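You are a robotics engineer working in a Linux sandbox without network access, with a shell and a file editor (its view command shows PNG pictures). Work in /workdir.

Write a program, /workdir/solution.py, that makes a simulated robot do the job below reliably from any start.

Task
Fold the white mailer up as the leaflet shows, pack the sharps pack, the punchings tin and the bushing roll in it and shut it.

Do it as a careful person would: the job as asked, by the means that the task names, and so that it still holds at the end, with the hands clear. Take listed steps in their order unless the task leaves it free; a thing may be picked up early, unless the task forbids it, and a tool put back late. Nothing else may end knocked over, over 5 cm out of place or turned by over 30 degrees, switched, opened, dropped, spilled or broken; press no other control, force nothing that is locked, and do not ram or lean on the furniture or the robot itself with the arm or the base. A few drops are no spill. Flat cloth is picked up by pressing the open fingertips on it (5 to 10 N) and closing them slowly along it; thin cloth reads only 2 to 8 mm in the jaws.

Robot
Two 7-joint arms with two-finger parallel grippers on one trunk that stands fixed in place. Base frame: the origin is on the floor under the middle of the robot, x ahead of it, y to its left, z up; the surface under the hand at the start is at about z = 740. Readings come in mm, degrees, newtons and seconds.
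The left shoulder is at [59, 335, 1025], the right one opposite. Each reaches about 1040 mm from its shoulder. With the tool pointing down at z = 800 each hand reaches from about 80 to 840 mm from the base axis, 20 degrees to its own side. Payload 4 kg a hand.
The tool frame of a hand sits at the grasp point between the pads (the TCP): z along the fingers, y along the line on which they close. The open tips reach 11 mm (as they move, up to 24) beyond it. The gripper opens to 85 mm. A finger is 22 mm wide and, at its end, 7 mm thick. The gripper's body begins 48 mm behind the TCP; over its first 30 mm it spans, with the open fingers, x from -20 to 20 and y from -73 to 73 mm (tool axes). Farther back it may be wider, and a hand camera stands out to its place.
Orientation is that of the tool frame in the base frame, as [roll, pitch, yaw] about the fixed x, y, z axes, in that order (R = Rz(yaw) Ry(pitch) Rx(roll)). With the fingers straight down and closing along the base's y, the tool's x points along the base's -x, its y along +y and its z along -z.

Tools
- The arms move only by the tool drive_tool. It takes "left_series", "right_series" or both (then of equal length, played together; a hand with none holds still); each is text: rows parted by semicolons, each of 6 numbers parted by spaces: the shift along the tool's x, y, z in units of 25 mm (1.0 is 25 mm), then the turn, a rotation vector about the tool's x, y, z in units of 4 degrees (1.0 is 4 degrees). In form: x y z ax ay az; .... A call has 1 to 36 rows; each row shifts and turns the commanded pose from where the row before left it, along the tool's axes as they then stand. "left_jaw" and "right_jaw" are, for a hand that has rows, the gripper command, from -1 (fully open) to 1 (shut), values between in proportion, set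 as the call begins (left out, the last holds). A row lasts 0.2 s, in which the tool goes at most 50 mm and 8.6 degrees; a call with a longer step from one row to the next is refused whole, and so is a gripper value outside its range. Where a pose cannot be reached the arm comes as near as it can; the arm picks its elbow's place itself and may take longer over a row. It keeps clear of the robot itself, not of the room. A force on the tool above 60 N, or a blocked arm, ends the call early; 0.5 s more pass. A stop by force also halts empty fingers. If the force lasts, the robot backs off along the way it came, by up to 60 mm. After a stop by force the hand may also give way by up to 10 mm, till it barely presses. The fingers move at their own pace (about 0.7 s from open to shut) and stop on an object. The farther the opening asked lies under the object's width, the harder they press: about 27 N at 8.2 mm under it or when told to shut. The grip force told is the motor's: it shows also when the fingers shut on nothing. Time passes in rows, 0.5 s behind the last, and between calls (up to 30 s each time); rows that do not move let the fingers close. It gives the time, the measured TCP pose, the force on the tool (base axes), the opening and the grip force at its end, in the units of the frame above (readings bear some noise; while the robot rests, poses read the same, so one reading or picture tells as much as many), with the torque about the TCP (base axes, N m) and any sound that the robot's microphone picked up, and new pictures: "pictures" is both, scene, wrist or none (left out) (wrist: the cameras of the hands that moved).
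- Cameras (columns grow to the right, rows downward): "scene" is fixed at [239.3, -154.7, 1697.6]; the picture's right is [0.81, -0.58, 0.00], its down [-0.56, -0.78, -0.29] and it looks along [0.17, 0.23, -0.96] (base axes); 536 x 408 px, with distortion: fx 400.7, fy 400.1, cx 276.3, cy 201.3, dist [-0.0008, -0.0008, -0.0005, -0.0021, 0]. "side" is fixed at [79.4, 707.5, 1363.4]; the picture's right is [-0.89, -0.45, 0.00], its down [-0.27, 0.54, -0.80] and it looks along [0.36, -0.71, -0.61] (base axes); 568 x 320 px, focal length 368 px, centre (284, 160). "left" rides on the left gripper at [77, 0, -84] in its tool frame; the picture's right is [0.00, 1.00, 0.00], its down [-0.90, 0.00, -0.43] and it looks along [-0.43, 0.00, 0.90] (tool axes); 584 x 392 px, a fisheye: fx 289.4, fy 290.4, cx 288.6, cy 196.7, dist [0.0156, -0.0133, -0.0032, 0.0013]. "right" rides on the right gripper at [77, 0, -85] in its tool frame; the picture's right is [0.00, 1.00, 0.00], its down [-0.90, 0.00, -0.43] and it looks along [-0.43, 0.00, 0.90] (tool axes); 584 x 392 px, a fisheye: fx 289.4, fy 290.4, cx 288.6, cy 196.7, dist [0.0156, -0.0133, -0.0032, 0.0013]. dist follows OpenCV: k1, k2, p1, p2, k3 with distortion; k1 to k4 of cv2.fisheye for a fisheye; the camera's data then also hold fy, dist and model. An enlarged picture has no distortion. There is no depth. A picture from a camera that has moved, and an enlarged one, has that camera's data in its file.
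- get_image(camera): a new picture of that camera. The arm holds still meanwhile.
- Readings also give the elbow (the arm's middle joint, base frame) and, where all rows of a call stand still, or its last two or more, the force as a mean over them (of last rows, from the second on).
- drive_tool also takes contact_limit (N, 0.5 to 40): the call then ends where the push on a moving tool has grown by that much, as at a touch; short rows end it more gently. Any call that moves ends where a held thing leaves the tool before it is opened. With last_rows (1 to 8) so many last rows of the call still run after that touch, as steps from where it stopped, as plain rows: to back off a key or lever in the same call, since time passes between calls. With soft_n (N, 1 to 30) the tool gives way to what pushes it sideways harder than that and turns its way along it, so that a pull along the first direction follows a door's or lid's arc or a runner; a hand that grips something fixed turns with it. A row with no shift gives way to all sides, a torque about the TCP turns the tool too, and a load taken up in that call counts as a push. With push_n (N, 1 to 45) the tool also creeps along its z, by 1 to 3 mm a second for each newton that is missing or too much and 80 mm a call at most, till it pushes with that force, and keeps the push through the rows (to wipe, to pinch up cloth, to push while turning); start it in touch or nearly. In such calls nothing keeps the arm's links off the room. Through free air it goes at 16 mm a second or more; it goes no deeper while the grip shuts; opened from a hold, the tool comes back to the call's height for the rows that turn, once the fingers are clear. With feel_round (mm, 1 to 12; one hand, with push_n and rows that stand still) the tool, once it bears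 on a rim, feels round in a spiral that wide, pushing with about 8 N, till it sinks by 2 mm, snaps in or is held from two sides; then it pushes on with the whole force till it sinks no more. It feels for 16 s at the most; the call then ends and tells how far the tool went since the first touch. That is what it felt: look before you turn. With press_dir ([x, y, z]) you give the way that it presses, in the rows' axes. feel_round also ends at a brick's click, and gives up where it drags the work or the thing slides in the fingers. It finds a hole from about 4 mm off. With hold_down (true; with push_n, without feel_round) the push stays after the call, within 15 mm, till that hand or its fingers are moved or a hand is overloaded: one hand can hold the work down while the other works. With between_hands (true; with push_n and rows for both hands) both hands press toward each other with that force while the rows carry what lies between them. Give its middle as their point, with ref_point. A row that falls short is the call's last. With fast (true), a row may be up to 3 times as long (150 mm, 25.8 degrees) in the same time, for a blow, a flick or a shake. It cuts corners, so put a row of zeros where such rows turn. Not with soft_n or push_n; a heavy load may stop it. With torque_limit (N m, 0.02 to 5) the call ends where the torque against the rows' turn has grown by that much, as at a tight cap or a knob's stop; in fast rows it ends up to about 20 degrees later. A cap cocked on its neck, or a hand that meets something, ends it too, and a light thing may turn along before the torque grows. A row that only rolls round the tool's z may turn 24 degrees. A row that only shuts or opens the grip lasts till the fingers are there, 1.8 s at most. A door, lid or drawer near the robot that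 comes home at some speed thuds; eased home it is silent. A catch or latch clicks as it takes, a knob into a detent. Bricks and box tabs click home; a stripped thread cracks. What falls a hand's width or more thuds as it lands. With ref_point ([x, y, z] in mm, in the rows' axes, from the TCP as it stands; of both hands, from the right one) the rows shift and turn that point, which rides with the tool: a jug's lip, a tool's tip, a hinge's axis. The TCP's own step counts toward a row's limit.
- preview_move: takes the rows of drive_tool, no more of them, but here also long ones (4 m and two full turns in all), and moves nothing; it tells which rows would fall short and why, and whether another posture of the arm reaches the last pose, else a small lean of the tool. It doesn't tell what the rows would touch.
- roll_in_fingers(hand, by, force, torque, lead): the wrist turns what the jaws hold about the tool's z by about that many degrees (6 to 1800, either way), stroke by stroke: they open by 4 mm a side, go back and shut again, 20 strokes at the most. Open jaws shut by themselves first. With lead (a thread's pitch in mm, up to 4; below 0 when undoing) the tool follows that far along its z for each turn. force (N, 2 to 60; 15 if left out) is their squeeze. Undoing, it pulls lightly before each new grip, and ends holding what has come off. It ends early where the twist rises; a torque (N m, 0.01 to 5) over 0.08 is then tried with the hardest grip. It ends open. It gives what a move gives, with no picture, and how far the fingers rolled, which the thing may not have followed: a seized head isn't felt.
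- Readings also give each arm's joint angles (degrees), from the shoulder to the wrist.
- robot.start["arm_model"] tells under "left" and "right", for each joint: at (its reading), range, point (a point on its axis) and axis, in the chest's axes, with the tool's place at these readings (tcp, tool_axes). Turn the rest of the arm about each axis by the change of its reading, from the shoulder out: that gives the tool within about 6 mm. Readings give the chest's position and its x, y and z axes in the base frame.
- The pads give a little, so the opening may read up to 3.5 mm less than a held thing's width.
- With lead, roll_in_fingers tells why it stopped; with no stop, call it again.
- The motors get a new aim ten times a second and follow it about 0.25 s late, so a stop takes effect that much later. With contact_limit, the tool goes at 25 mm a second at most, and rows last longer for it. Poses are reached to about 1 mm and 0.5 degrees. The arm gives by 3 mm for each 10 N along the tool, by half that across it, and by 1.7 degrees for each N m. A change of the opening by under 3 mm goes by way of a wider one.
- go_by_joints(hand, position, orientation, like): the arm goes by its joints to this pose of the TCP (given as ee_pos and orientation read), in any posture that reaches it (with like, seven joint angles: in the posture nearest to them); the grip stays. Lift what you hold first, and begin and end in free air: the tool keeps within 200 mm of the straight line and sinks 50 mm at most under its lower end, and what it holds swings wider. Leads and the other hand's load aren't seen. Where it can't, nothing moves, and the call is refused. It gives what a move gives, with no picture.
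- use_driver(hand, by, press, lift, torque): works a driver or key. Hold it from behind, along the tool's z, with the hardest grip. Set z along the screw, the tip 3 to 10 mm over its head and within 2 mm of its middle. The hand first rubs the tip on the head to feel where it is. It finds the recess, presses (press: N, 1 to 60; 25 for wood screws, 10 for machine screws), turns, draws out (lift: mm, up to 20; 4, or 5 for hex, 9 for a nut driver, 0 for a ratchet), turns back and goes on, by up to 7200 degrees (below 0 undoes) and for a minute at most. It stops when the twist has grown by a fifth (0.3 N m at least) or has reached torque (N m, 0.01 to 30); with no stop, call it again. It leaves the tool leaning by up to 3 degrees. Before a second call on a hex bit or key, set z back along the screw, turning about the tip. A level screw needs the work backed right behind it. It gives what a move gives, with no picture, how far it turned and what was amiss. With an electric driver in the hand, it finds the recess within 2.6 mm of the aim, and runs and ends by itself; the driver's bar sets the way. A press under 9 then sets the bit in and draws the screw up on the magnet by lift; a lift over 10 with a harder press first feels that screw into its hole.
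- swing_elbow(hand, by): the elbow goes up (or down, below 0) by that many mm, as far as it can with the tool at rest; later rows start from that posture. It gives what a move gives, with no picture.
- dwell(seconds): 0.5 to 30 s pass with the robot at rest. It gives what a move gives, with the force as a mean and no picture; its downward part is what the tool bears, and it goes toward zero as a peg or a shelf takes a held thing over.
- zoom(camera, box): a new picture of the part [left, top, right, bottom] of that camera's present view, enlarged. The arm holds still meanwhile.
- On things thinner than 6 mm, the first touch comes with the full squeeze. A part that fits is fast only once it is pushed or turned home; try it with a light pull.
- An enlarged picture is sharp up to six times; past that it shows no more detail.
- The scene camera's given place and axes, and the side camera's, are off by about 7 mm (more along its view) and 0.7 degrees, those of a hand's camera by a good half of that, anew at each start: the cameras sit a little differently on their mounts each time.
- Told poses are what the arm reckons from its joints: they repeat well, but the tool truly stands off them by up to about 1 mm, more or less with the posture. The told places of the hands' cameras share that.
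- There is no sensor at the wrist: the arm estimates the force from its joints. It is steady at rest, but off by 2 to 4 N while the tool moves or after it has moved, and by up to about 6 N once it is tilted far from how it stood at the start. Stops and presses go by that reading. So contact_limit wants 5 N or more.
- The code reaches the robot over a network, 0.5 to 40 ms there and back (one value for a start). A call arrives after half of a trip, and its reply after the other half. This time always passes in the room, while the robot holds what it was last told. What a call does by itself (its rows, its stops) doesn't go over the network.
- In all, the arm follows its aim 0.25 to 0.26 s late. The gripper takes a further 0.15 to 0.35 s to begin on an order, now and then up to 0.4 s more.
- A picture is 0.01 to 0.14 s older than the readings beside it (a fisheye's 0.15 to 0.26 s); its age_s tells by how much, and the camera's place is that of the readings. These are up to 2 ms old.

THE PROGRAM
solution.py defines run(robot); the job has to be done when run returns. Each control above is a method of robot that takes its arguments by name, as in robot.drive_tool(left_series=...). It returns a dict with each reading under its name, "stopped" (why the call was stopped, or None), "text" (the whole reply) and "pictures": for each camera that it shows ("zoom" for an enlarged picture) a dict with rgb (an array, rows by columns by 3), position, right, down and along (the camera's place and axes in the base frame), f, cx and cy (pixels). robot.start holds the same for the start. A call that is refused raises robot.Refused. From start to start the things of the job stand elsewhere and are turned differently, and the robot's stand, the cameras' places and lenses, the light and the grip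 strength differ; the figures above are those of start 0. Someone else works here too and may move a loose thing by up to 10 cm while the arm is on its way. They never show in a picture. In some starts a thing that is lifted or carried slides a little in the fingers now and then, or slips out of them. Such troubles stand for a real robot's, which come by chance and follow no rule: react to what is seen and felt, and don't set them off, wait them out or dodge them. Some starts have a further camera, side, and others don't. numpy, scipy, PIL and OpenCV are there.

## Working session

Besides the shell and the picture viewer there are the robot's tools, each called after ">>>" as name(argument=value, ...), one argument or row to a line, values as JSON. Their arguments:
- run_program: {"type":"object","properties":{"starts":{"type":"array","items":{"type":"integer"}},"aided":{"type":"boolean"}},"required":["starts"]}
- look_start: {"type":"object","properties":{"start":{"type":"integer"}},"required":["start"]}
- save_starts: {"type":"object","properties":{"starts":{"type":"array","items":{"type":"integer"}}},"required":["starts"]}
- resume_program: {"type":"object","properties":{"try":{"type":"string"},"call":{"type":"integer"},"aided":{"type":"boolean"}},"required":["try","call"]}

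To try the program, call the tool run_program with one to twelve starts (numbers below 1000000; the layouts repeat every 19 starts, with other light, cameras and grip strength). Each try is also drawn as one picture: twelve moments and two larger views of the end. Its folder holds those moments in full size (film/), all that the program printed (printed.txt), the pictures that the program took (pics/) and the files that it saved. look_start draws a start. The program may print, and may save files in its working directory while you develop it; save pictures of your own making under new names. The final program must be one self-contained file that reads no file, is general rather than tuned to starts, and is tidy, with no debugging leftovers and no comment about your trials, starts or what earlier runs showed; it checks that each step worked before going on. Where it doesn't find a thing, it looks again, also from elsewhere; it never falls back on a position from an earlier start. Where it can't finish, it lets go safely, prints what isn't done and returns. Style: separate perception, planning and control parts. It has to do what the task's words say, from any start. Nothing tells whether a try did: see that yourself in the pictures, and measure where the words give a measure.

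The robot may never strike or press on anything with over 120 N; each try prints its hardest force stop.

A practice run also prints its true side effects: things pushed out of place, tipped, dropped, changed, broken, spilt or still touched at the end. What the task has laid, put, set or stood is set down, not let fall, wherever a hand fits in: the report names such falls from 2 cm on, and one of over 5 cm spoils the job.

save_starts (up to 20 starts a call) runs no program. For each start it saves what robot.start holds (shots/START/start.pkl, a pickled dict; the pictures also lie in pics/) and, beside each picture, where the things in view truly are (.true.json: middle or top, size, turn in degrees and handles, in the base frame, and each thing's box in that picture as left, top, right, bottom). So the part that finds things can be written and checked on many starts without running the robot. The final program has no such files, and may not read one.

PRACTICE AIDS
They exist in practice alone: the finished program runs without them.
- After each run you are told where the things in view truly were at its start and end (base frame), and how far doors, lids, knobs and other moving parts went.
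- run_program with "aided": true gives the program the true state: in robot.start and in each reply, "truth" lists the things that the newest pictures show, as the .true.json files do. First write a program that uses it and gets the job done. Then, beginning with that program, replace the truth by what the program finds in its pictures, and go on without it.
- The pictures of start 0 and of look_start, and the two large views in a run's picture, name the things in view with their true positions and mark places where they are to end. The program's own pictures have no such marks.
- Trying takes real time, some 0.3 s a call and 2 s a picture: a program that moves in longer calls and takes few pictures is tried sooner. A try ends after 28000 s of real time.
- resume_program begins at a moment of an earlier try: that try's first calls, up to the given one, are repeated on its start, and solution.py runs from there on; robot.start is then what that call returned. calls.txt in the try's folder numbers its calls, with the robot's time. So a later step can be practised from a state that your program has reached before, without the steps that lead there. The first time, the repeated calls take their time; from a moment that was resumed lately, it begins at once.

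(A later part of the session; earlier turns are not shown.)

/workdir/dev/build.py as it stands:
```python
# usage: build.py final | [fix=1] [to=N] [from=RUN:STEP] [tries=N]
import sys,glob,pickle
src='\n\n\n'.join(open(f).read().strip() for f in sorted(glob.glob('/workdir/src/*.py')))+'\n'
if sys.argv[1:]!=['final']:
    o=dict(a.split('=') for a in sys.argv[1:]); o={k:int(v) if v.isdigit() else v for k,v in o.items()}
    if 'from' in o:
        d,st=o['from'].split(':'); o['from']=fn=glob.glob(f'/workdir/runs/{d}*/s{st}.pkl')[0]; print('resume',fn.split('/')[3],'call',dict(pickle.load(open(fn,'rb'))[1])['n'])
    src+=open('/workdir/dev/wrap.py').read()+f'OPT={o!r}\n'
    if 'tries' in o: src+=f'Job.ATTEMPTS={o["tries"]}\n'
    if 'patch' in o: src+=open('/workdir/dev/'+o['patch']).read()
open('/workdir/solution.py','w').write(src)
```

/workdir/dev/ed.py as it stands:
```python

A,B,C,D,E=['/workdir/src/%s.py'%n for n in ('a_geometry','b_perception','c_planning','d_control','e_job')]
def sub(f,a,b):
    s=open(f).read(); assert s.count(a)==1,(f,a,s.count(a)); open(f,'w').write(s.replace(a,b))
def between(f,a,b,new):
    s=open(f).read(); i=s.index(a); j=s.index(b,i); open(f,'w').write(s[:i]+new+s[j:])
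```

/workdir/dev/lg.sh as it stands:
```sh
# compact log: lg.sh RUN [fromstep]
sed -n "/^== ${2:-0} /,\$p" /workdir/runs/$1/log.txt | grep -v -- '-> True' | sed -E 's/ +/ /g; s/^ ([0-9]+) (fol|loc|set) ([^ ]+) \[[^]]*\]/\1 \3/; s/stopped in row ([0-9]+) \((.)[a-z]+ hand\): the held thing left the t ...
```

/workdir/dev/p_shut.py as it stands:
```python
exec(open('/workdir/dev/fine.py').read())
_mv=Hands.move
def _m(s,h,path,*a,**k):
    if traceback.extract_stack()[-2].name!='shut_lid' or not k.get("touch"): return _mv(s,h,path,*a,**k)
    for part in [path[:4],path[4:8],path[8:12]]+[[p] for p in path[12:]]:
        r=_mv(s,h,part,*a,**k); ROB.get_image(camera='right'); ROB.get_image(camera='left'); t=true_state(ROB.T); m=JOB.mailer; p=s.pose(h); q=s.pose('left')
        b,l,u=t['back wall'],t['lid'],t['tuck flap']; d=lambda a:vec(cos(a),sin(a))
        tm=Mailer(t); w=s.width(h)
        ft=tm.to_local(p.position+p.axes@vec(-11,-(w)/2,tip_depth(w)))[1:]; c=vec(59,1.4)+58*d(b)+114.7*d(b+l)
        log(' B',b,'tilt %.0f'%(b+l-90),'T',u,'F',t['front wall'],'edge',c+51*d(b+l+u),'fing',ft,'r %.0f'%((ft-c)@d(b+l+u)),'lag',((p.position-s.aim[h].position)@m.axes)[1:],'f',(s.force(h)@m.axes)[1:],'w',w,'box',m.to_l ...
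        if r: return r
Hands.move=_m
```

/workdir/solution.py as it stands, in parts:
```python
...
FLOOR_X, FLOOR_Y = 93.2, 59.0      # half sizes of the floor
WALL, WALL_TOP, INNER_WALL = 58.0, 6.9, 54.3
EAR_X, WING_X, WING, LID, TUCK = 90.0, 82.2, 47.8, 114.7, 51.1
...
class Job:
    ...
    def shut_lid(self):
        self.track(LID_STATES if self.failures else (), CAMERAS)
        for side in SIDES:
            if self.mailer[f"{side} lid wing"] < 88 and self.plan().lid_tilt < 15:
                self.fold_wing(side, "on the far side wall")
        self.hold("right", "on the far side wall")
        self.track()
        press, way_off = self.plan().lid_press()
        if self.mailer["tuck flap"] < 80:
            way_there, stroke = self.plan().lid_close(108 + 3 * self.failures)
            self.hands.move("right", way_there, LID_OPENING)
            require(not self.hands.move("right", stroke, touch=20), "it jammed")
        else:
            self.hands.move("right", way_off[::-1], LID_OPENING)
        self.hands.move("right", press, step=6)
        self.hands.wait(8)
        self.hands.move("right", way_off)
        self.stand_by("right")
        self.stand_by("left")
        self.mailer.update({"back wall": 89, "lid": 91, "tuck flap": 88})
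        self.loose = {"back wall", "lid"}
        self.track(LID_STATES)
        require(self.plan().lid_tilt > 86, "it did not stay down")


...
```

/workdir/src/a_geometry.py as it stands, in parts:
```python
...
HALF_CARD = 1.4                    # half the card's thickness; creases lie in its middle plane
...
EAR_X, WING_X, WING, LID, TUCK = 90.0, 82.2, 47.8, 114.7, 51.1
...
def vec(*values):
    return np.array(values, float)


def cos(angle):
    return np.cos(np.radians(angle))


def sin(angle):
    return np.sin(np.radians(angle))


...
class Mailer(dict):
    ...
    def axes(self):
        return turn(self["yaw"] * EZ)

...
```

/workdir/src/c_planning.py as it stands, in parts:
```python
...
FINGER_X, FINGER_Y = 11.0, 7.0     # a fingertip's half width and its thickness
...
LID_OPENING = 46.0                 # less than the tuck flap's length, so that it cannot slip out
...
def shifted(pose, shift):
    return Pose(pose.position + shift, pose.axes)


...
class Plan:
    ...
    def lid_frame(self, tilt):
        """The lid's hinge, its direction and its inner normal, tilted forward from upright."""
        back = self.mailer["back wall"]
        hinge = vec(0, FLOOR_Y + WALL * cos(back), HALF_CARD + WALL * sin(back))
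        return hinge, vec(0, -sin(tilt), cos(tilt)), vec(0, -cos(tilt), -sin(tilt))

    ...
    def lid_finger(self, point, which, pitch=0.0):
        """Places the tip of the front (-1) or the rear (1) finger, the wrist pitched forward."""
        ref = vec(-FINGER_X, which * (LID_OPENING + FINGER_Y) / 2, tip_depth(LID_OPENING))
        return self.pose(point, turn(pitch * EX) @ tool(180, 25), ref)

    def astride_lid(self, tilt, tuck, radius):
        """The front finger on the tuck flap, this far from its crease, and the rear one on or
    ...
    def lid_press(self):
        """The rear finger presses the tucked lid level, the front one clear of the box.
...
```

>>> resume_program(
  try="045_start12",
  call=521,
  aided=true,
)

```text
start 12: the program ran to its end; ended at 817 s after 67 calls; force stops 0; side effects: none; picture: runs/048_start12/film.png
truly, at the start (base frame, mm): white mailer middle [359.0, 120.0, 741.0], turned -109.0 degrees; sharps pack middle [478.0, -191.0, 748.0], turned -65.0 degrees; white mailer inside top [363.0, 119.0, 743.0], turned -109.0 degrees; punchings tin middle [273.0, -175.0, 749.0], turned -165.0 degrees; bushing roll middle [564.0, -161.0, 748.0], turned -14.0 degrees; white mailer right lid wing middle [492.0, -34.0, 741.0], turned to 0.0 degrees (shut 90.0, open 0.0); white mailer left outer wall middle [398.0, 236.0, 741.0], turned to -0.0 degrees (shut 90.0, open 0.0); white mailer left back ear middle [478.0, 202.0, 741.0], turned to 0.0 degrees (shut 90.0, open 0.0); white mailer left wall top middle [409.0, 267.0, 741.0], turned to 0.0 degrees (shut 90.0, open 0.0); white mailer back wall middle [443.0, 92.0, 741.0], turned to -0.0 degrees (shut 90.0, open 0.0); white mailer left inner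 wall middle [419.0, 297.0, 741.0], turned to 0.0 degrees (shut 90.0, open 0.0); care kit case middle [417.0, -395.0, 754.0], turned -90.0 degrees; white mailer right back ear middle [404.0, -18.0, 741.0], turned to 0.0 degrees (shut 90.0, open 0.0); white mailer left front ear middle [314.0, 258.0, 741.0], turned to -0.0 degrees (shut 90.0, open 0.0); white mailer left lid wing middle [559.0, 161.0, 741.0], turned to 0.0 degrees (shut 90.0, open 0.0); white mailer front wall middle [276.0, 148.0, 741.0], turned to 0.0 degrees (shut 90.0, open 0.0)
truly, at the end (base frame, mm): white mailer middle [382.0, 101.0, 741.0], turned -92.0 degrees; sharps pack middle [413.0, 98.0, 751.0], turned -91.0 degrees; white mailer inside top [386.0, 101.0, 743.0], turned -92.0 degrees; punchings tin middle [366.0, 145.0, 752.0], turned -119.0 degrees; bushing roll middle [365.0, 77.0, 751.0], turned -9.0 degrees; white mailer right wall top middle [380.0, 11.0, 799.0], turned to 92.5 degrees (shut 90.0, open 0.0); white mailer left wall top middle [385.0, 191.0, 800.0], turned to 87.3 degrees (shut 90.0, open 0.0); white mailer right outer wall middle [379.0, 8.0, 771.0], turned to 89.5 degrees (shut 90.0, open 0.0); white mailer right front ear middle [345.0, 12.0, 771.0], turned to 89.5 degrees (shut 90.0, open 0.0); white mailer left front ear middle [350.0, 192.0, 771.0], turned to 89.5 degrees (shut 90.0, open 0.0); white mailer left outer wall middle [385.0, 195.0, 771.0], turned to 89.5 degrees (shut 90.0, open 0.0); white mailer right inner wall middle [380.0, 15.0, 771.0], turned to 86.8 degrees (shut 90.0, open 0.0); white mailer right lid wing middle [386.0, 21.0, 776.0], turned to 95.9 degrees (shut 90.0, open 0.0); white mailer left inner wall middle [385.0, 187.0, 771.0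], turned to 92.0 degrees (shut 90.0, open 0.0); white mailer right back ear middle [415.0, 10.0, 771.0], turned to 89.5 degrees (shut 90.0, open 0.0); white mailer left lid wing middle [390.0, 181.0, 776.0], turned to 95.7 degrees (shut 90.0, open 0.0)
truly, parts that move: white mailer right lid wing turns from 90 (shut) to 0 (open) degrees: 0 at the start, 0 to 161.3 on the way, 95.9 at the end; white mailer left outer wall turns from 90 (shut) to 0 (open) degrees: -0 at the start, -0 to 90.7 on the way, 89.5 at the end; white mailer left back ear turns from 90 (shut) to 0 (open) degrees: 0 at the start, -12.7 to 157.3 on the way, 89.5 at the end; white mailer left wall top turns from 90 (shut) to 0 (open) degrees: 0 at the start, -0.2 to 98.3 on the way, 87.3 at the end; white mailer back wall turns from 90 (shut) to 0 (open) degrees: -0 at the start, -0 to 147 on the way, 85.1 at the end; white mailer left inner wall turns from 90 (shut) to 0 (open) degrees: 0 at the start, 0 to 109.5 on the way, 92 at the end; white mailer right back ear turns from 90 (shut) to 0 (open) degrees: 0 at the start, -28.2 to 156.2 on the way, 89.5 at the end; white mailer left front ear turns from 90 (shut) to 0 (open) degrees: -0 at the start, -40.8 to 160 on the way, 89.5 at the end
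```

```bash
cd /workdir; sh dev/lg.sh $(ls runs | tail -1) 16
```

```text
== 16 shut the lid
525 0.78/698 e [1.5 -0.7 -0.2] F=86 B=88 lid=-28 tuck=48 LFe=92(90) LBe=92(90) RFe=89(90) RBe=91(90) Lo=90(90) Lt=88(87) Li=91(92) Ro=90(90) Rt=88(92) Ri=91(87) Lw=97 Rw=
529 0.76/384 e [0.9 0.3 -0.1] Rt=88(92)
537 0.80/191 e [1. 0.8 -0.2] Rt=88(92)
547 0.85/336 e [0.5 1.2 0.1] lid=-24(-23) Rt=88(92) Rw=97
550 0.84/334 e [0.4 1.1 0.1] Rt=88(92)
 B 85.0 tilt -15 T 48.8 F 86.9 edge [64.3 212.4] fing [88.8 187. ] r 16 lag [-0.6 0.6] f [-0.3 -0.2] w 45.9 box [1.1 -0.4]
 B 85.1 tilt 16 T 51.7 F 86.9 edge [-13.7 189.5] fing [22.3 177.6] r 13 lag [-0.2 0.6] f [0.2 -0.2] w 45.9 box [1.1 -0.4]
 B 85.6 tilt 44 T 56.4 F 86.9 edge [-67. 131.4] fing [-30.1 139.3] r 13 lag [-0.5 0.9] f [-1.2 0.3] w 45.9 box [1.1 -0.4]
 B 85.6 tilt 54 T 59.3 F 86.9 edge [-76.3 106.2] fing [-42.1 121.4] r 14 lag [-1.4 0.6] f [-4.1 -1.2] w 46.4 box [1.1 -0.4]
 B 85.6 tilt 60 T 79.7 F 86.9 edge [-68.9 77.7] fing [-44.2 106.5] r 13 lag [-2.6 1.2] f [-3.5 3.2] w 46.7 box [1.1 -0.4]
 B 85.6 tilt 66 T 101.0 F 86.9 edge [-52.8 57.2] fing [-42.2 95.3] r 11 lag [-5.6 1.3] f [-10.7 3.6] w 47.2 box [1.1 0.6]
 B 85.6 tilt 74 T 103.3 F 86.9 edge [-49.3 40.3] fing [-45.5 79.4] r 12 lag [-4.6 0.3] f [-8.3 1.4] w 47.2 box [2.1 0.6]
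 B 85.6 tilt 79 T 95.9 F 86.9 edge [-53.9 31.1] fing [-49.4 70.6] r 11 lag [-3.9 0.6] f [-6.7 1.4] w 46.7 box [2.1 1.6]
 B 85.6 tilt 80 T 90.4 F 86.9 edge [-58.1 29.3] fing [-50.9 68.2] r 11 lag [-2.2 0.4] f [-5.4 0.3] w 46.4 box [2.1 1.6]
 583 !! held l3
588 0.61/307 e [0.5 1. 0.3] lid=99 tuck=88 Rt=88(92) Ri=91(87)
```

```bash
cd /workdir; python - <<'E'
exec(open('/workdir/dev/ed.py').read())
between(C,"    def astride_lid(","    def lid_press(",'''    def astride_lid(self, tilt, tuck, radius=30.0):
        """The front finger on the tuck flap, this far from its crease, and the rear one on or
        over the lid. The pose allows for how the arm gives under the flap's spring."""
        hinge, along, _ = self.lid_frame(tilt)
        _, flap, inward = self.lid_frame(tilt + tuck)
        pitch = max(tilt - np.degrees(np.arccos((radius * sin(tuck) + 2 * HALF_CARD) / LID_OPENING)), -15)
        off_card = HALF_CARD + FINGER_Y / 2 * abs(cos(tilt + tuck - pitch))
        give = (tuck - 50) * vec(0, 0.09, -0.02)
        return self.lid_finger(hinge + LID * along + radius * flap - off_card * inward + give, -1, pitch)

    def lid_close(self, tuck):
        """The jaws bring the lid over, bend its flap this far and lead it in behind the front
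        wall. Gives the way there and the stroke."""
        keys = [*np.linspace((min(self.lid_tilt - 10, 35), 50), (48, 60), 12), (52, 75), (53, 92),
                (54, tuck), (63, tuck), (70, tuck - 4), (74, tuck - 8, 24)]
        stroke = [self.astride_lid(*key) for key in keys]
        return [shifted(stroke[0], 160 * self.axes[:, 0]), stroke[0]], stroke

''')
E
python dev/build.py from=045_start12:15 patch=p_shut.py
```

```text
resume 045_start12 call 521
```

>>> resume_program(
  try="045_start12",
  call=521,
  aided=true,
)

```text
start 12: the program ran to its end; ended at 817 s after 67 calls; force stops 0; side effects: none; picture: runs/049_start12/film.png
truly, at the start (base frame, mm): white mailer middle [359.0, 120.0, 741.0], turned -109.0 degrees; sharps pack middle [478.0, -191.0, 748.0], turned -65.0 degrees; white mailer inside top [363.0, 119.0, 743.0], turned -109.0 degrees; punchings tin middle [273.0, -175.0, 749.0], turned -165.0 degrees; bushing roll middle [564.0, -161.0, 748.0], turned -14.0 degrees; white mailer right lid wing middle [492.0, -34.0, 741.0], turned to 0.0 degrees (shut 90.0, open 0.0); white mailer left outer wall middle [398.0, 236.0, 741.0], turned to -0.0 degrees (shut 90.0, open 0.0); white mailer left back ear middle [478.0, 202.0, 741.0], turned to 0.0 degrees (shut 90.0, open 0.0); white mailer left wall top middle [409.0, 267.0, 741.0], turned to 0.0 degrees (shut 90.0, open 0.0); white mailer back wall middle [443.0, 92.0, 741.0], turned to -0.0 degrees (shut 90.0, open 0.0); white mailer left inner wall middle [419.0, 297.0, 741.0], turned to 0.0 degrees (shut 90.0, open 0.0); care kit case middle [417.0, -395.0, 754.0], turned -90.0 degrees; white mailer right back ear middle [404.0, -18.0, 741.0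], turned to 0.0 degrees (shut 90.0, open 0.0); white mailer left front ear middle [314.0, 258.0, 741.0], turned to -0.0 degrees (shut 90.0, open 0.0); white mailer left lid wing middle [559.0, 161.0, 741.0], turned to 0.0 degrees (shut 90.0, open 0.0); white mailer front wall middle [276.0, 148.0, 741.0], turned to 0.0 degrees (shut 90.0, open 0.0)
truly, at the end (base frame, mm): white mailer middle [381.0, 101.0, 741.0], turned -92.0 degrees; white mailer right wall top middle [378.0, 11.0, 799.0], turned to 92.5 degrees (shut 90.0, open 0.0); white mailer left wall top middle [385.0, 191.0, 800.0], turned to 87.3 degrees (shut 90.0, open 0.0); white mailer right outer wall middle [378.0, 8.0, 771.0], turned to 89.5 degrees (shut 90.0, open 0.0); white mailer right front ear middle [343.0, 12.0, 771.0], turned to 89.5 degrees (shut 90.0, open 0.0); white mailer left front ear middle [351.0, 193.0, 771.0], turned to 89.5 degrees (shut 90.0, open 0.0); white mailer left outer wall middle [385.0, 195.0, 771.0], turned to 89.5 degrees (shut 90.0, open 0.0); white mailer right inner wall middle [378.0, 15.0, 771.0], turned to 86.8 degrees (shut 90.0, open 0.0); white mailer right lid wing middle [382.0, 21.0, 776.0], turned to 96.1 degrees (shut 90.0, open 0.0); white mailer left inner wall middle [385.0, 188.0, 771.0], turned to 92.0 degrees (shut 90.0, open 0.0); white mailer left lid wing middle [389.0, 181.0, 776.0], turned to 95.7 degrees (shut 90.0, open 0.0); scrap tray middle [427.0, 448.0, 754.0], turned -90.0 degrees; white mailer lid middle [386.0, 101.0, 798.0], turned to 95.0 degrees (shut 90.0, open 0.0); white mailer tuck flap middle [327.0, 103.0, 770.0], turned to 84.0 degrees (shut 90.0, open 0.0); white mailer front wall middle [321.0, 104.0, 770.0],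 turned to 86.8 degrees (shut 90.0, open 0.0); white mailer back wall middle [442.0, 99.0, 771.0], turned to 86.9 degrees (shut 90.0, open 0.0)
truly, parts that move: white mailer right lid wing turns from 90 (shut) to 0 (open) degrees: 0 at the start, 0 to 161.4 on the way, 96.1 at the end; white mailer left outer wall turns from 90 (shut) to 0 (open) degrees: -0 at the start, -0 to 90.5 on the way, 89.5 at the end; white mailer left back ear turns from 90 (shut) to 0 (open) degrees: 0 at the start, 0 to 90.7 on the way, 90.7 at the end; white mailer left wall top turns from 90 (shut) to 0 (open) degrees: 0 at the start, 0 to 87.3 on the way, 87.3 at the end; white mailer back wall turns from 90 (shut) to 0 (open) degrees: -0 at the start, -0 to 86.9 on the way, 86.9 at the end; white mailer left inner wall turns from 90 (shut) to 0 (open) degrees: 0 at the start, 0 to 92.2 on the way, 92 at the end; white mailer right back ear turns from 90 (shut) to 0 (open) degrees: 0 at the start, 0 to 89.5 on the way, 89.5 at the end; white mailer left front ear turns from 90 (shut) to 0 (open) degrees: -0 at the start, -0 to 91 on the way, 89.5 at the end
```

```bash
cd /workdir; sh dev/lg.sh $(ls runs | tail -1) 16 | tail -n +6;python dev/build.py from=045_start7:15 patch=p_shut.py
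```

```text
550 0.83/330 e [0.5 0.8 0.2] tuck=44 Rt=88(92)
 B 85.0 tilt -14 T 51.8 F 86.9 edge [61.9 210.8] fing [79.7 195.9] r 28 lag [-0.1 0.8] f [0.7 -1.6] w 45.9 box [0.8 -0.4]
 B 85.1 tilt 16 T 57.1 F 86.9 edge [-16.9 184. ] fing [5.7 179.4] r 28 lag [-0.3 1.2] f [0.3 0.6] w 45.9 box [0.8 -0.4]
 B 85.8 tilt 45 T 68.1 F 86.9 edge [-64.3 121.2] fing [-47. 129.] r 32 lag [-0.3 0.2] f [-1.5 -0.4] w 45.9 box [0.8 -0.4]
 B 85.8 tilt 49 T 80.0 F 86.9 edge [-62.9 102.6] fing [-47.9 115. ] r 32 lag [-0.6 0.6] f [-2.1 -0.9] w 45.9 box [0.8 -0.4]
 B 85.8 tilt 50 T 95.5 F 86.9 edge [-53.6 90.5] fing [-42.8 106.2] r 32 lag [-1. 0.4] f [-3.6 1.2] w 46.4 box [0.8 -0.4]
 B 85.8 tilt 52 T 109.5 F 86.9 edge [-43.2 82.1] fing [-36.8 99.9] r 32 lag [-2.1 0.9] f [-5.1 1.1] w 46.4 box [0.8 -0.4]
 B 85.8 tilt 60 T 111.9 F 86.9 edge [-43.3 66.1] fing [-40.9 83.1] r 34 lag [-1.3 0.9] f [-2.2 0.2] w 46.4 box [0.8 -0.4]
 B 85.8 tilt 67 T 108.9 F 86.9 edge [-46. 54.] fing [-45. 70.6] r 34 lag [-0.9 1.1] f [-2.1 0.7] w 46.4 box [0.8 -0.4]
 B 85.8 tilt 70 T 103.1 F 86.9 edge [-50.7 48. ] fing [-48.4 69.3] r 30 lag [-1.8 1.8] f [-3.8 3.1] w 47.2 box [0.8 -0.4]
 583 !! held l3
588 0.61/314 e [0.6 1.1 -0.4] lid=96(95) tuck=88 Rt=88(92) Ri=91(87)
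resume 045_start7 call 564
```

>>> resume_program(
  try="045_start7",
  call=564,
  aided=true,
)

```text
start 7: the program ran to its end; ended at 858 s after 55 calls; force stops 0; side effects: none; picture: runs/050_start7/film.png
truly, at the start (base frame, mm): white mailer middle [369.0, 135.0, 741.0], turned -77.0 degrees; sharps pack middle [586.0, -89.0, 748.0], turned -29.0 degrees; white mailer inside top [373.0, 136.0, 743.0], turned -77.0 degrees; punchings tin middle [427.0, -193.0, 749.0], turned -104.0 degrees; bushing roll middle [313.0, -104.0, 748.0], turned -114.0 degrees; white mailer lid middle [538.0, 176.0, 741.0], turned to -0.0 degrees (shut 90.0, open 0.0); care kit case middle [467.0, -345.0, 754.0], turned -90.0 degrees; white mailer right inner wall middle [412.0, -46.0, 741.0], turned to 0.0 degrees (shut 90.0, open 0.0); white mailer left lid wing middle [516.0, 277.0, 741.0], turned to 0.0 degrees (shut 90.0, open 0.0); white mailer back wall middle [455.0, 156.0, 741.0], turned to -0.0 degrees (shut 90.0, open 0.0); white mailer left back ear middle [426.0, 268.0, 741.0], turned to 0.0 degrees (shut 90.0, open 0.0); white mailer tuck flap middle [619.0, 195.0, 741.0], turned to -0.0 degrees (shut 90.0, open 0.0); white mailer right wall top middle [405.0, -15.0, 741.0], turned to 0.0 degrees (shut 90.0, open 0.0); white mailer right lid wing middle [564.0, 76.0, 741.0], turned to 0.0 degrees (shut 90.0, open 0.0); white mailer right back ear middle [480.0, 43.0, 741.0], turned to 0.0 degrees (shut 90.0, open 0.0); white mailer left outer wall middle [340.0, 255.0, 741.0], turned to -0.0 degrees (shut 90.0, open 0.0)
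truly, at the end (base frame, mm): white mailer middle [403.0, 154.0, 741.0], turned -90.0 degrees; sharps pack middle [433.0, 152.0, 751.0], turned -90.0 degrees; white mailer inside top [407.0, 154.0, 743.0], turned -90.0 degrees; punchings tin middle [388.0, 199.0, 752.0], turned -61.0 degrees; bushing roll middle [386.0, 132.0, 751.0], turned -109.0 degrees; white mailer right wall top middle [403.0, 64.0, 799.0], turned to 91.7 degrees (shut 90.0, open 0.0); white mailer left wall top middle [403.0, 244.0, 800.0], turned to 88.9 degrees (shut 90.0, open 0.0); white mailer right front ear middle [368.0, 64.0, 771.0], turned to 89.5 degrees (shut 90.0, open 0.0); white mailer right outer wall middle [403.0, 60.0, 771.0], turned to 89.5 degrees (shut 90.0, open 0.0); white mailer left front ear middle [368.0, 244.0, 771.0], turned to 89.5 degrees (shut 90.0, open 0.0); white mailer left outer wall middle [403.0, 247.0, 771.0], turned to 89.5 degrees (shut 90.0, open 0.0); white mailer right inner wall middle [403.0, 67.0, 771.0], turned to 87.6 degrees (shut 90.0, open 0.0); white mailer left inner wall middle [403.0, 240.0, 771.0], turned to 90.4 degrees (shut 90.0, open 0.0); white mailer right lid wing middle [406.0, 73.0, 777.0], turned to 93.4 degrees (shut 90.0, open 0.0); white mailer left lid wing middle [407.0, 234.0, 777.0], turned to 93.9 degrees (shut 90.0, open 0.0); scrap tray middle [477.0, 498.0, 754.0], turned -90.0 degrees
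truly, parts that move: white mailer lid turns from 90 (shut) to 0 (open) degrees: -0 at the start, -27 to 94.2 on the way, 94.1 at the end; white mailer right inner wall turns from 90 (shut) to 0 (open) degrees: 0 at the start, 0 to 87.6 on the way, 87.6 at the end; white mailer left lid wing turns from 90 (shut) to 0 (open) degrees: 0 at the start, 0 to 93.9 on the way, 93.9 at the end; white mailer back wall turns from 90 (shut) to 0 (open) degrees: -0 at the start, -0 to 87.1 on the way, 87.1 at the end; white mailer left back ear turns from 90 (shut) to 0 (open) degrees: 0 at the start, 0 to 90.8 on the way, 90.8 at the end; white mailer tuck flap turns from 90 (shut) to 0 (open) degrees: -0 at the start, -0 to 108.8 on the way, 84.8 at the end; white mailer right wall top turns from 90 (shut) to 0 (open) degrees: 0 at the start, 0 to 91.7 on the way, 91.7 at the end; white mailer right lid wing turns from 90 (shut) to 0 (open) degrees: 0 at the start, 0 to 93.4 on the way, 93.4 at the end
```

```bash
cd /workdir; sh dev/lg.sh $(ls runs | tail -1) 16 | tail -n +4
```

```text
581 0.75/229 e [-0.5 0.3 -0.4] RFe=94(90)
 B 85.8 tilt -17 T 54.8 F 86.7 edge [64.7 209.2] fing [80.2 195.5] r 31 lag [-1.5 0.7] f [2.1 1.1] w 46.5 box [0.3 0.5]
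 B 85.8 tilt 14 T 59.2 F 86.7 edge [-14. 184.9] fing [4.3 180.3] r 32 lag [-1.1 0.9] f [1.1 0.9] w 46.5 box [0.3 0.5]
 B 86.3 tilt 45 T 64.8 F 86.7 edge [-66.2 123.3] fing [-50.7 129.4] r 34 lag [-1.7 0.5] f [2.2 1.6] w 45.9 box [0.3 0.5]
 B 86.3 tilt 49 T 76.7 F 86.7 edge [-65.1 105.2] fing [-51.3 115.2] r 34 lag [-1.9 0.9] f [-1.2 2.3] w 45.9 box [0.3 0.5]
 B 86.3 tilt 50 T 91.9 F 86.7 edge [-56.4 93.7] fing [-46.1 107.2] r 34 lag [-2.3 1.4] f [-2.2 3.4] w 45.9 box [0.3 0.5]
 B 86.3 tilt 51 T 106.2 F 86.7 edge [-46. 85.2] fing [-40. 100.6] r 34 lag [-3.1 1.6] f [-3. 2.6] w 46.5 box [0.3 0.5]
 B 86.3 tilt 60 T 108.7 F 86.7 edge [-46.5 67.6] fing [-43.9 83.1] r 35 lag [-1.9 0.8] f [0.8 3.2] w 46.5 box [1.3 0.5]
 B 86.3 tilt 67 T 103.6 F 86.7 edge [-51.2 54.6] fing [-49.2 70.3] r 35 lag [-2.6 0.8] f [2.1 0.3] w 46.8 box [1.3 0.5]
 B 86.3 tilt 70 T 98.3 F 86.7 edge [-55.5 49.6] fing [-52.1 69.8] r 31 lag [-3.2 2.1] f [-0.4 3.1] w 47.1 box [1.3 0.5]
 614 !! held l3
619 0.63/326 e [-0.4 -0.4 -0.6] lid=92 tuck=88 LFe=94(90) RFe=94(90)
```

```bash
cd /workdir; python - <<'E'
exec(open('/workdir/dev/ed.py').read())
sub(C,'''    def lid_close(self, tuck):
        """The jaws bring the lid over, bend its flap this far and lead it in behind the front
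        wall. Gives the way there and the stroke."""
''','''    def lid_close(self, clearance):
        """The jaws bring the lid over, bend its flap till that clears the front wall by this much
        and lead it in. Gives the way there and the stroke."""
        span = 2 * FLOOR_Y + WALL * (cos(self.mailer["front wall"]) + cos(self.mailer["back wall"]))
        reach = span - 2 * HALF_CARD - clearance
        tuck = np.clip(np.degrees(np.arccos((reach ** 2 - LID ** 2 - TUCK ** 2) / (2 * LID * TUCK))), 105, 120)
''')
sub(E,"lid_close(108 + 3 * self.failures)","lid_close(9 + 3 * self.failures)")
E
python dev/build.py from=045_start7:15 patch=p_shut.py; sed -i 's/lid_close(9 + 3/lid_close(29 + 3/; s/^        require(self.plan().lid_tilt > 86, "it did not stay down")/        self.hands.wait(30); self.track(LID_STATES)\n&/' solution.py
```

```text
resume 045_start7 call 564
```

>>> resume_program(
  try="045_start7",
  call=564,
  aided=true,
)

```text
start 7: the program ran to its end; ended at 893 s after 61 calls; force stops 0; side effects: none; picture: runs/051_start7/film.png
truly, at the start (base frame, mm): white mailer middle [369.0, 135.0, 741.0], turned -77.0 degrees; sharps pack middle [586.0, -89.0, 748.0], turned -29.0 degrees; white mailer inside top [373.0, 136.0, 743.0], turned -77.0 degrees; punchings tin middle [427.0, -193.0, 749.0], turned -104.0 degrees; bushing roll middle [313.0, -104.0, 748.0], turned -114.0 degrees; white mailer lid middle [538.0, 176.0, 741.0], turned to -0.0 degrees (shut 90.0, open 0.0); care kit case middle [467.0, -345.0, 754.0], turned -90.0 degrees; white mailer right inner wall middle [412.0, -46.0, 741.0], turned to 0.0 degrees (shut 90.0, open 0.0); white mailer left lid wing middle [516.0, 277.0, 741.0], turned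 to 0.0 degrees (shut 90.0, open 0.0); white mailer back wall middle [455.0, 156.0, 741.0], turned to -0.0 degrees (shut 90.0, open 0.0); white mailer left back ear middle [426.0, 268.0, 741.0], turned to 0.0 degrees (shut 90.0, open 0.0); white mailer tuck flap middle [619.0, 195.0, 741.0], turned to -0.0 degrees (shut 90.0, open 0.0); white mailer right wall top middle [405.0, -15.0, 741.0], turned to 0.0 degrees (shut 90.0, open 0.0); white mailer right lid wing middle [564.0, 76.0, 741.0], turned to 0.0 degrees (shut 90.0, open 0.0); white mailer right back ear middle [480.0, 43.0, 741.0], turned to 0.0 degrees (shut 90.0, open 0.0); white mailer left outer wall middle [340.0, 255.0, 741.0], turned to -0.0 degrees (shut 90.0, open 0.0)
truly, at the end (base frame, mm): white mailer middle [403.0, 154.0, 741.0], turned -90.0 degrees; sharps pack middle [433.0, 151.0, 751.0], turned -90.0 degrees; white mailer inside top [407.0, 154.0, 743.0], turned -90.0 degrees; punchings tin middle [388.0, 199.0, 752.0], turned -62.0 degrees; bushing roll middle [386.0, 131.0, 751.0], turned -109.0 degrees; white mailer right wall top middle [402.0, 64.0, 799.0], turned to 91.5 degrees (shut 90.0, open 0.0); white mailer left wall top middle [403.0, 244.0, 800.0], turned to 89.0 degrees (shut 90.0, open 0.0); white mailer right outer wall middle [402.0, 60.0, 771.0], turned to 89.5 degrees (shut 90.0, open 0.0); white mailer left front ear middle [368.0, 244.0, 771.0], turned to 89.6 degrees (shut 90.0, open 0.0); white mailer left outer wall middle [403.0, 247.0, 771.0], turned to 89.5 degrees (shut 90.0, open 0.0); white mailer right inner wall middle [402.0, 67.0, 771.0], turned to 87.8 degrees (shut 90.0, open 0.0); white mailer right lid wing middle [402.0, 73.0, 777.0], turned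 to 93.4 degrees (shut 90.0, open 0.0); white mailer left inner wall middle [403.0, 240.0, 771.0], turned to 90.3 degrees (shut 90.0, open 0.0); white mailer left lid wing middle [403.0, 234.0, 777.0], turned to 93.9 degrees (shut 90.0, open 0.0); scrap tray middle [477.0, 498.0, 754.0], turned -90.0 degrees; white mailer lid middle [403.0, 154.0, 798.0], turned to 90.2 degrees (shut 90.0, open 0.0)
truly, parts that move: white mailer lid turns from 90 (shut) to 0 (open) degrees: -0 at the start, -27 to 90.3 on the way, 90.2 at the end; white mailer right inner wall turns from 90 (shut) to 0 (open) degrees: 0 at the start, 0 to 87.8 on the way, 87.8 at the end; white mailer left lid wing turns from 90 (shut) to 0 (open) degrees: 0 at the start, 0 to 93.9 on the way, 93.9 at the end; white mailer back wall turns from 90 (shut) to 0 (open) degrees: -0 at the start, -0 to 91 on the way, 91 at the end; white mailer left back ear turns from 90 (shut) to 0 (open) degrees: 0 at the start, 0 to 90.9 on the way, 90.9 at the end; white mailer tuck flap turns from 90 (shut) to 0 (open) degrees: -0 at the start, -0 to 120.3 on the way, 89.2 at the end; white mailer right wall top turns from 90 (shut) to 0 (open) degrees: 0 at the start, 0 to 91.7 on the way, 91.5 at the end; white mailer right lid wing turns from 90 (shut) to 0 (open) degrees: 0 at the start, 0 to 93.4 on the way, 93.4 at the end
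```

```bash
cd /workdir; sh dev/lg.sh $(ls runs | tail -1) 16 | tail -n +8
```

```text
 B 86.8 tilt 48 T 76.1 F 86.7 edge [-65.6 106.4] fing [-52.2 116.1] r 34 lag [-2.5 1.7] f [-0.5 2.9] w 45.9 box [0.1 0.6]
 B 86.8 tilt 49 T 91.4 F 86.7 edge [-57. 94.6] fing [-47.2 107.7] r 35 lag [-3. 1.9] f [-0.9 3. ] w 46.5 box [0.1 0.6]
 B 86.7 tilt 50 T 116.4 F 86.7 edge [-37.6 82.9] fing [-34.9 99. ] r 35 lag [-4.6 2.8] f [-1.8 4.6] w 46.5 box [0.1 0.6]
 B 86.7 tilt 58 T 120.3 F 86.7 edge [-36.5 68.2] fing [-37.6 82.9] r 36 lag [-2.3 2.4] f [1.3 3.7] w 46.8 box [1.1 0.6]
 B 86.8 tilt 66 T 117.7 F 86.7 edge [-39.3 55.2] fing [-41.6 69.7] r 36 lag [-1.7 1.6] f [2.6 1.5] w 47.1 box [1.1 0.6]
 B 87.0 tilt 68 T 114.3 F 86.7 edge [-42.2 50.4] fing [-44.5 68.8] r 33 lag [-1.2 2.6] f [2.9 4. ] w 47.7 box [1.1 0.6]
 610 !! held r4
 616 !! held l3
621 0.65/332 e [3. -0.5 -0.6] B=95 lid=84(90) tuck=88 LFe=94(90) RFe=94(90)
625 0.68/345 e [3.1 -0.6 -0.6] lid=84(90) LFe=94(90)
```

```bash
cd /workdir
python dev/build.py fix=0
```

```text
(no output)
```

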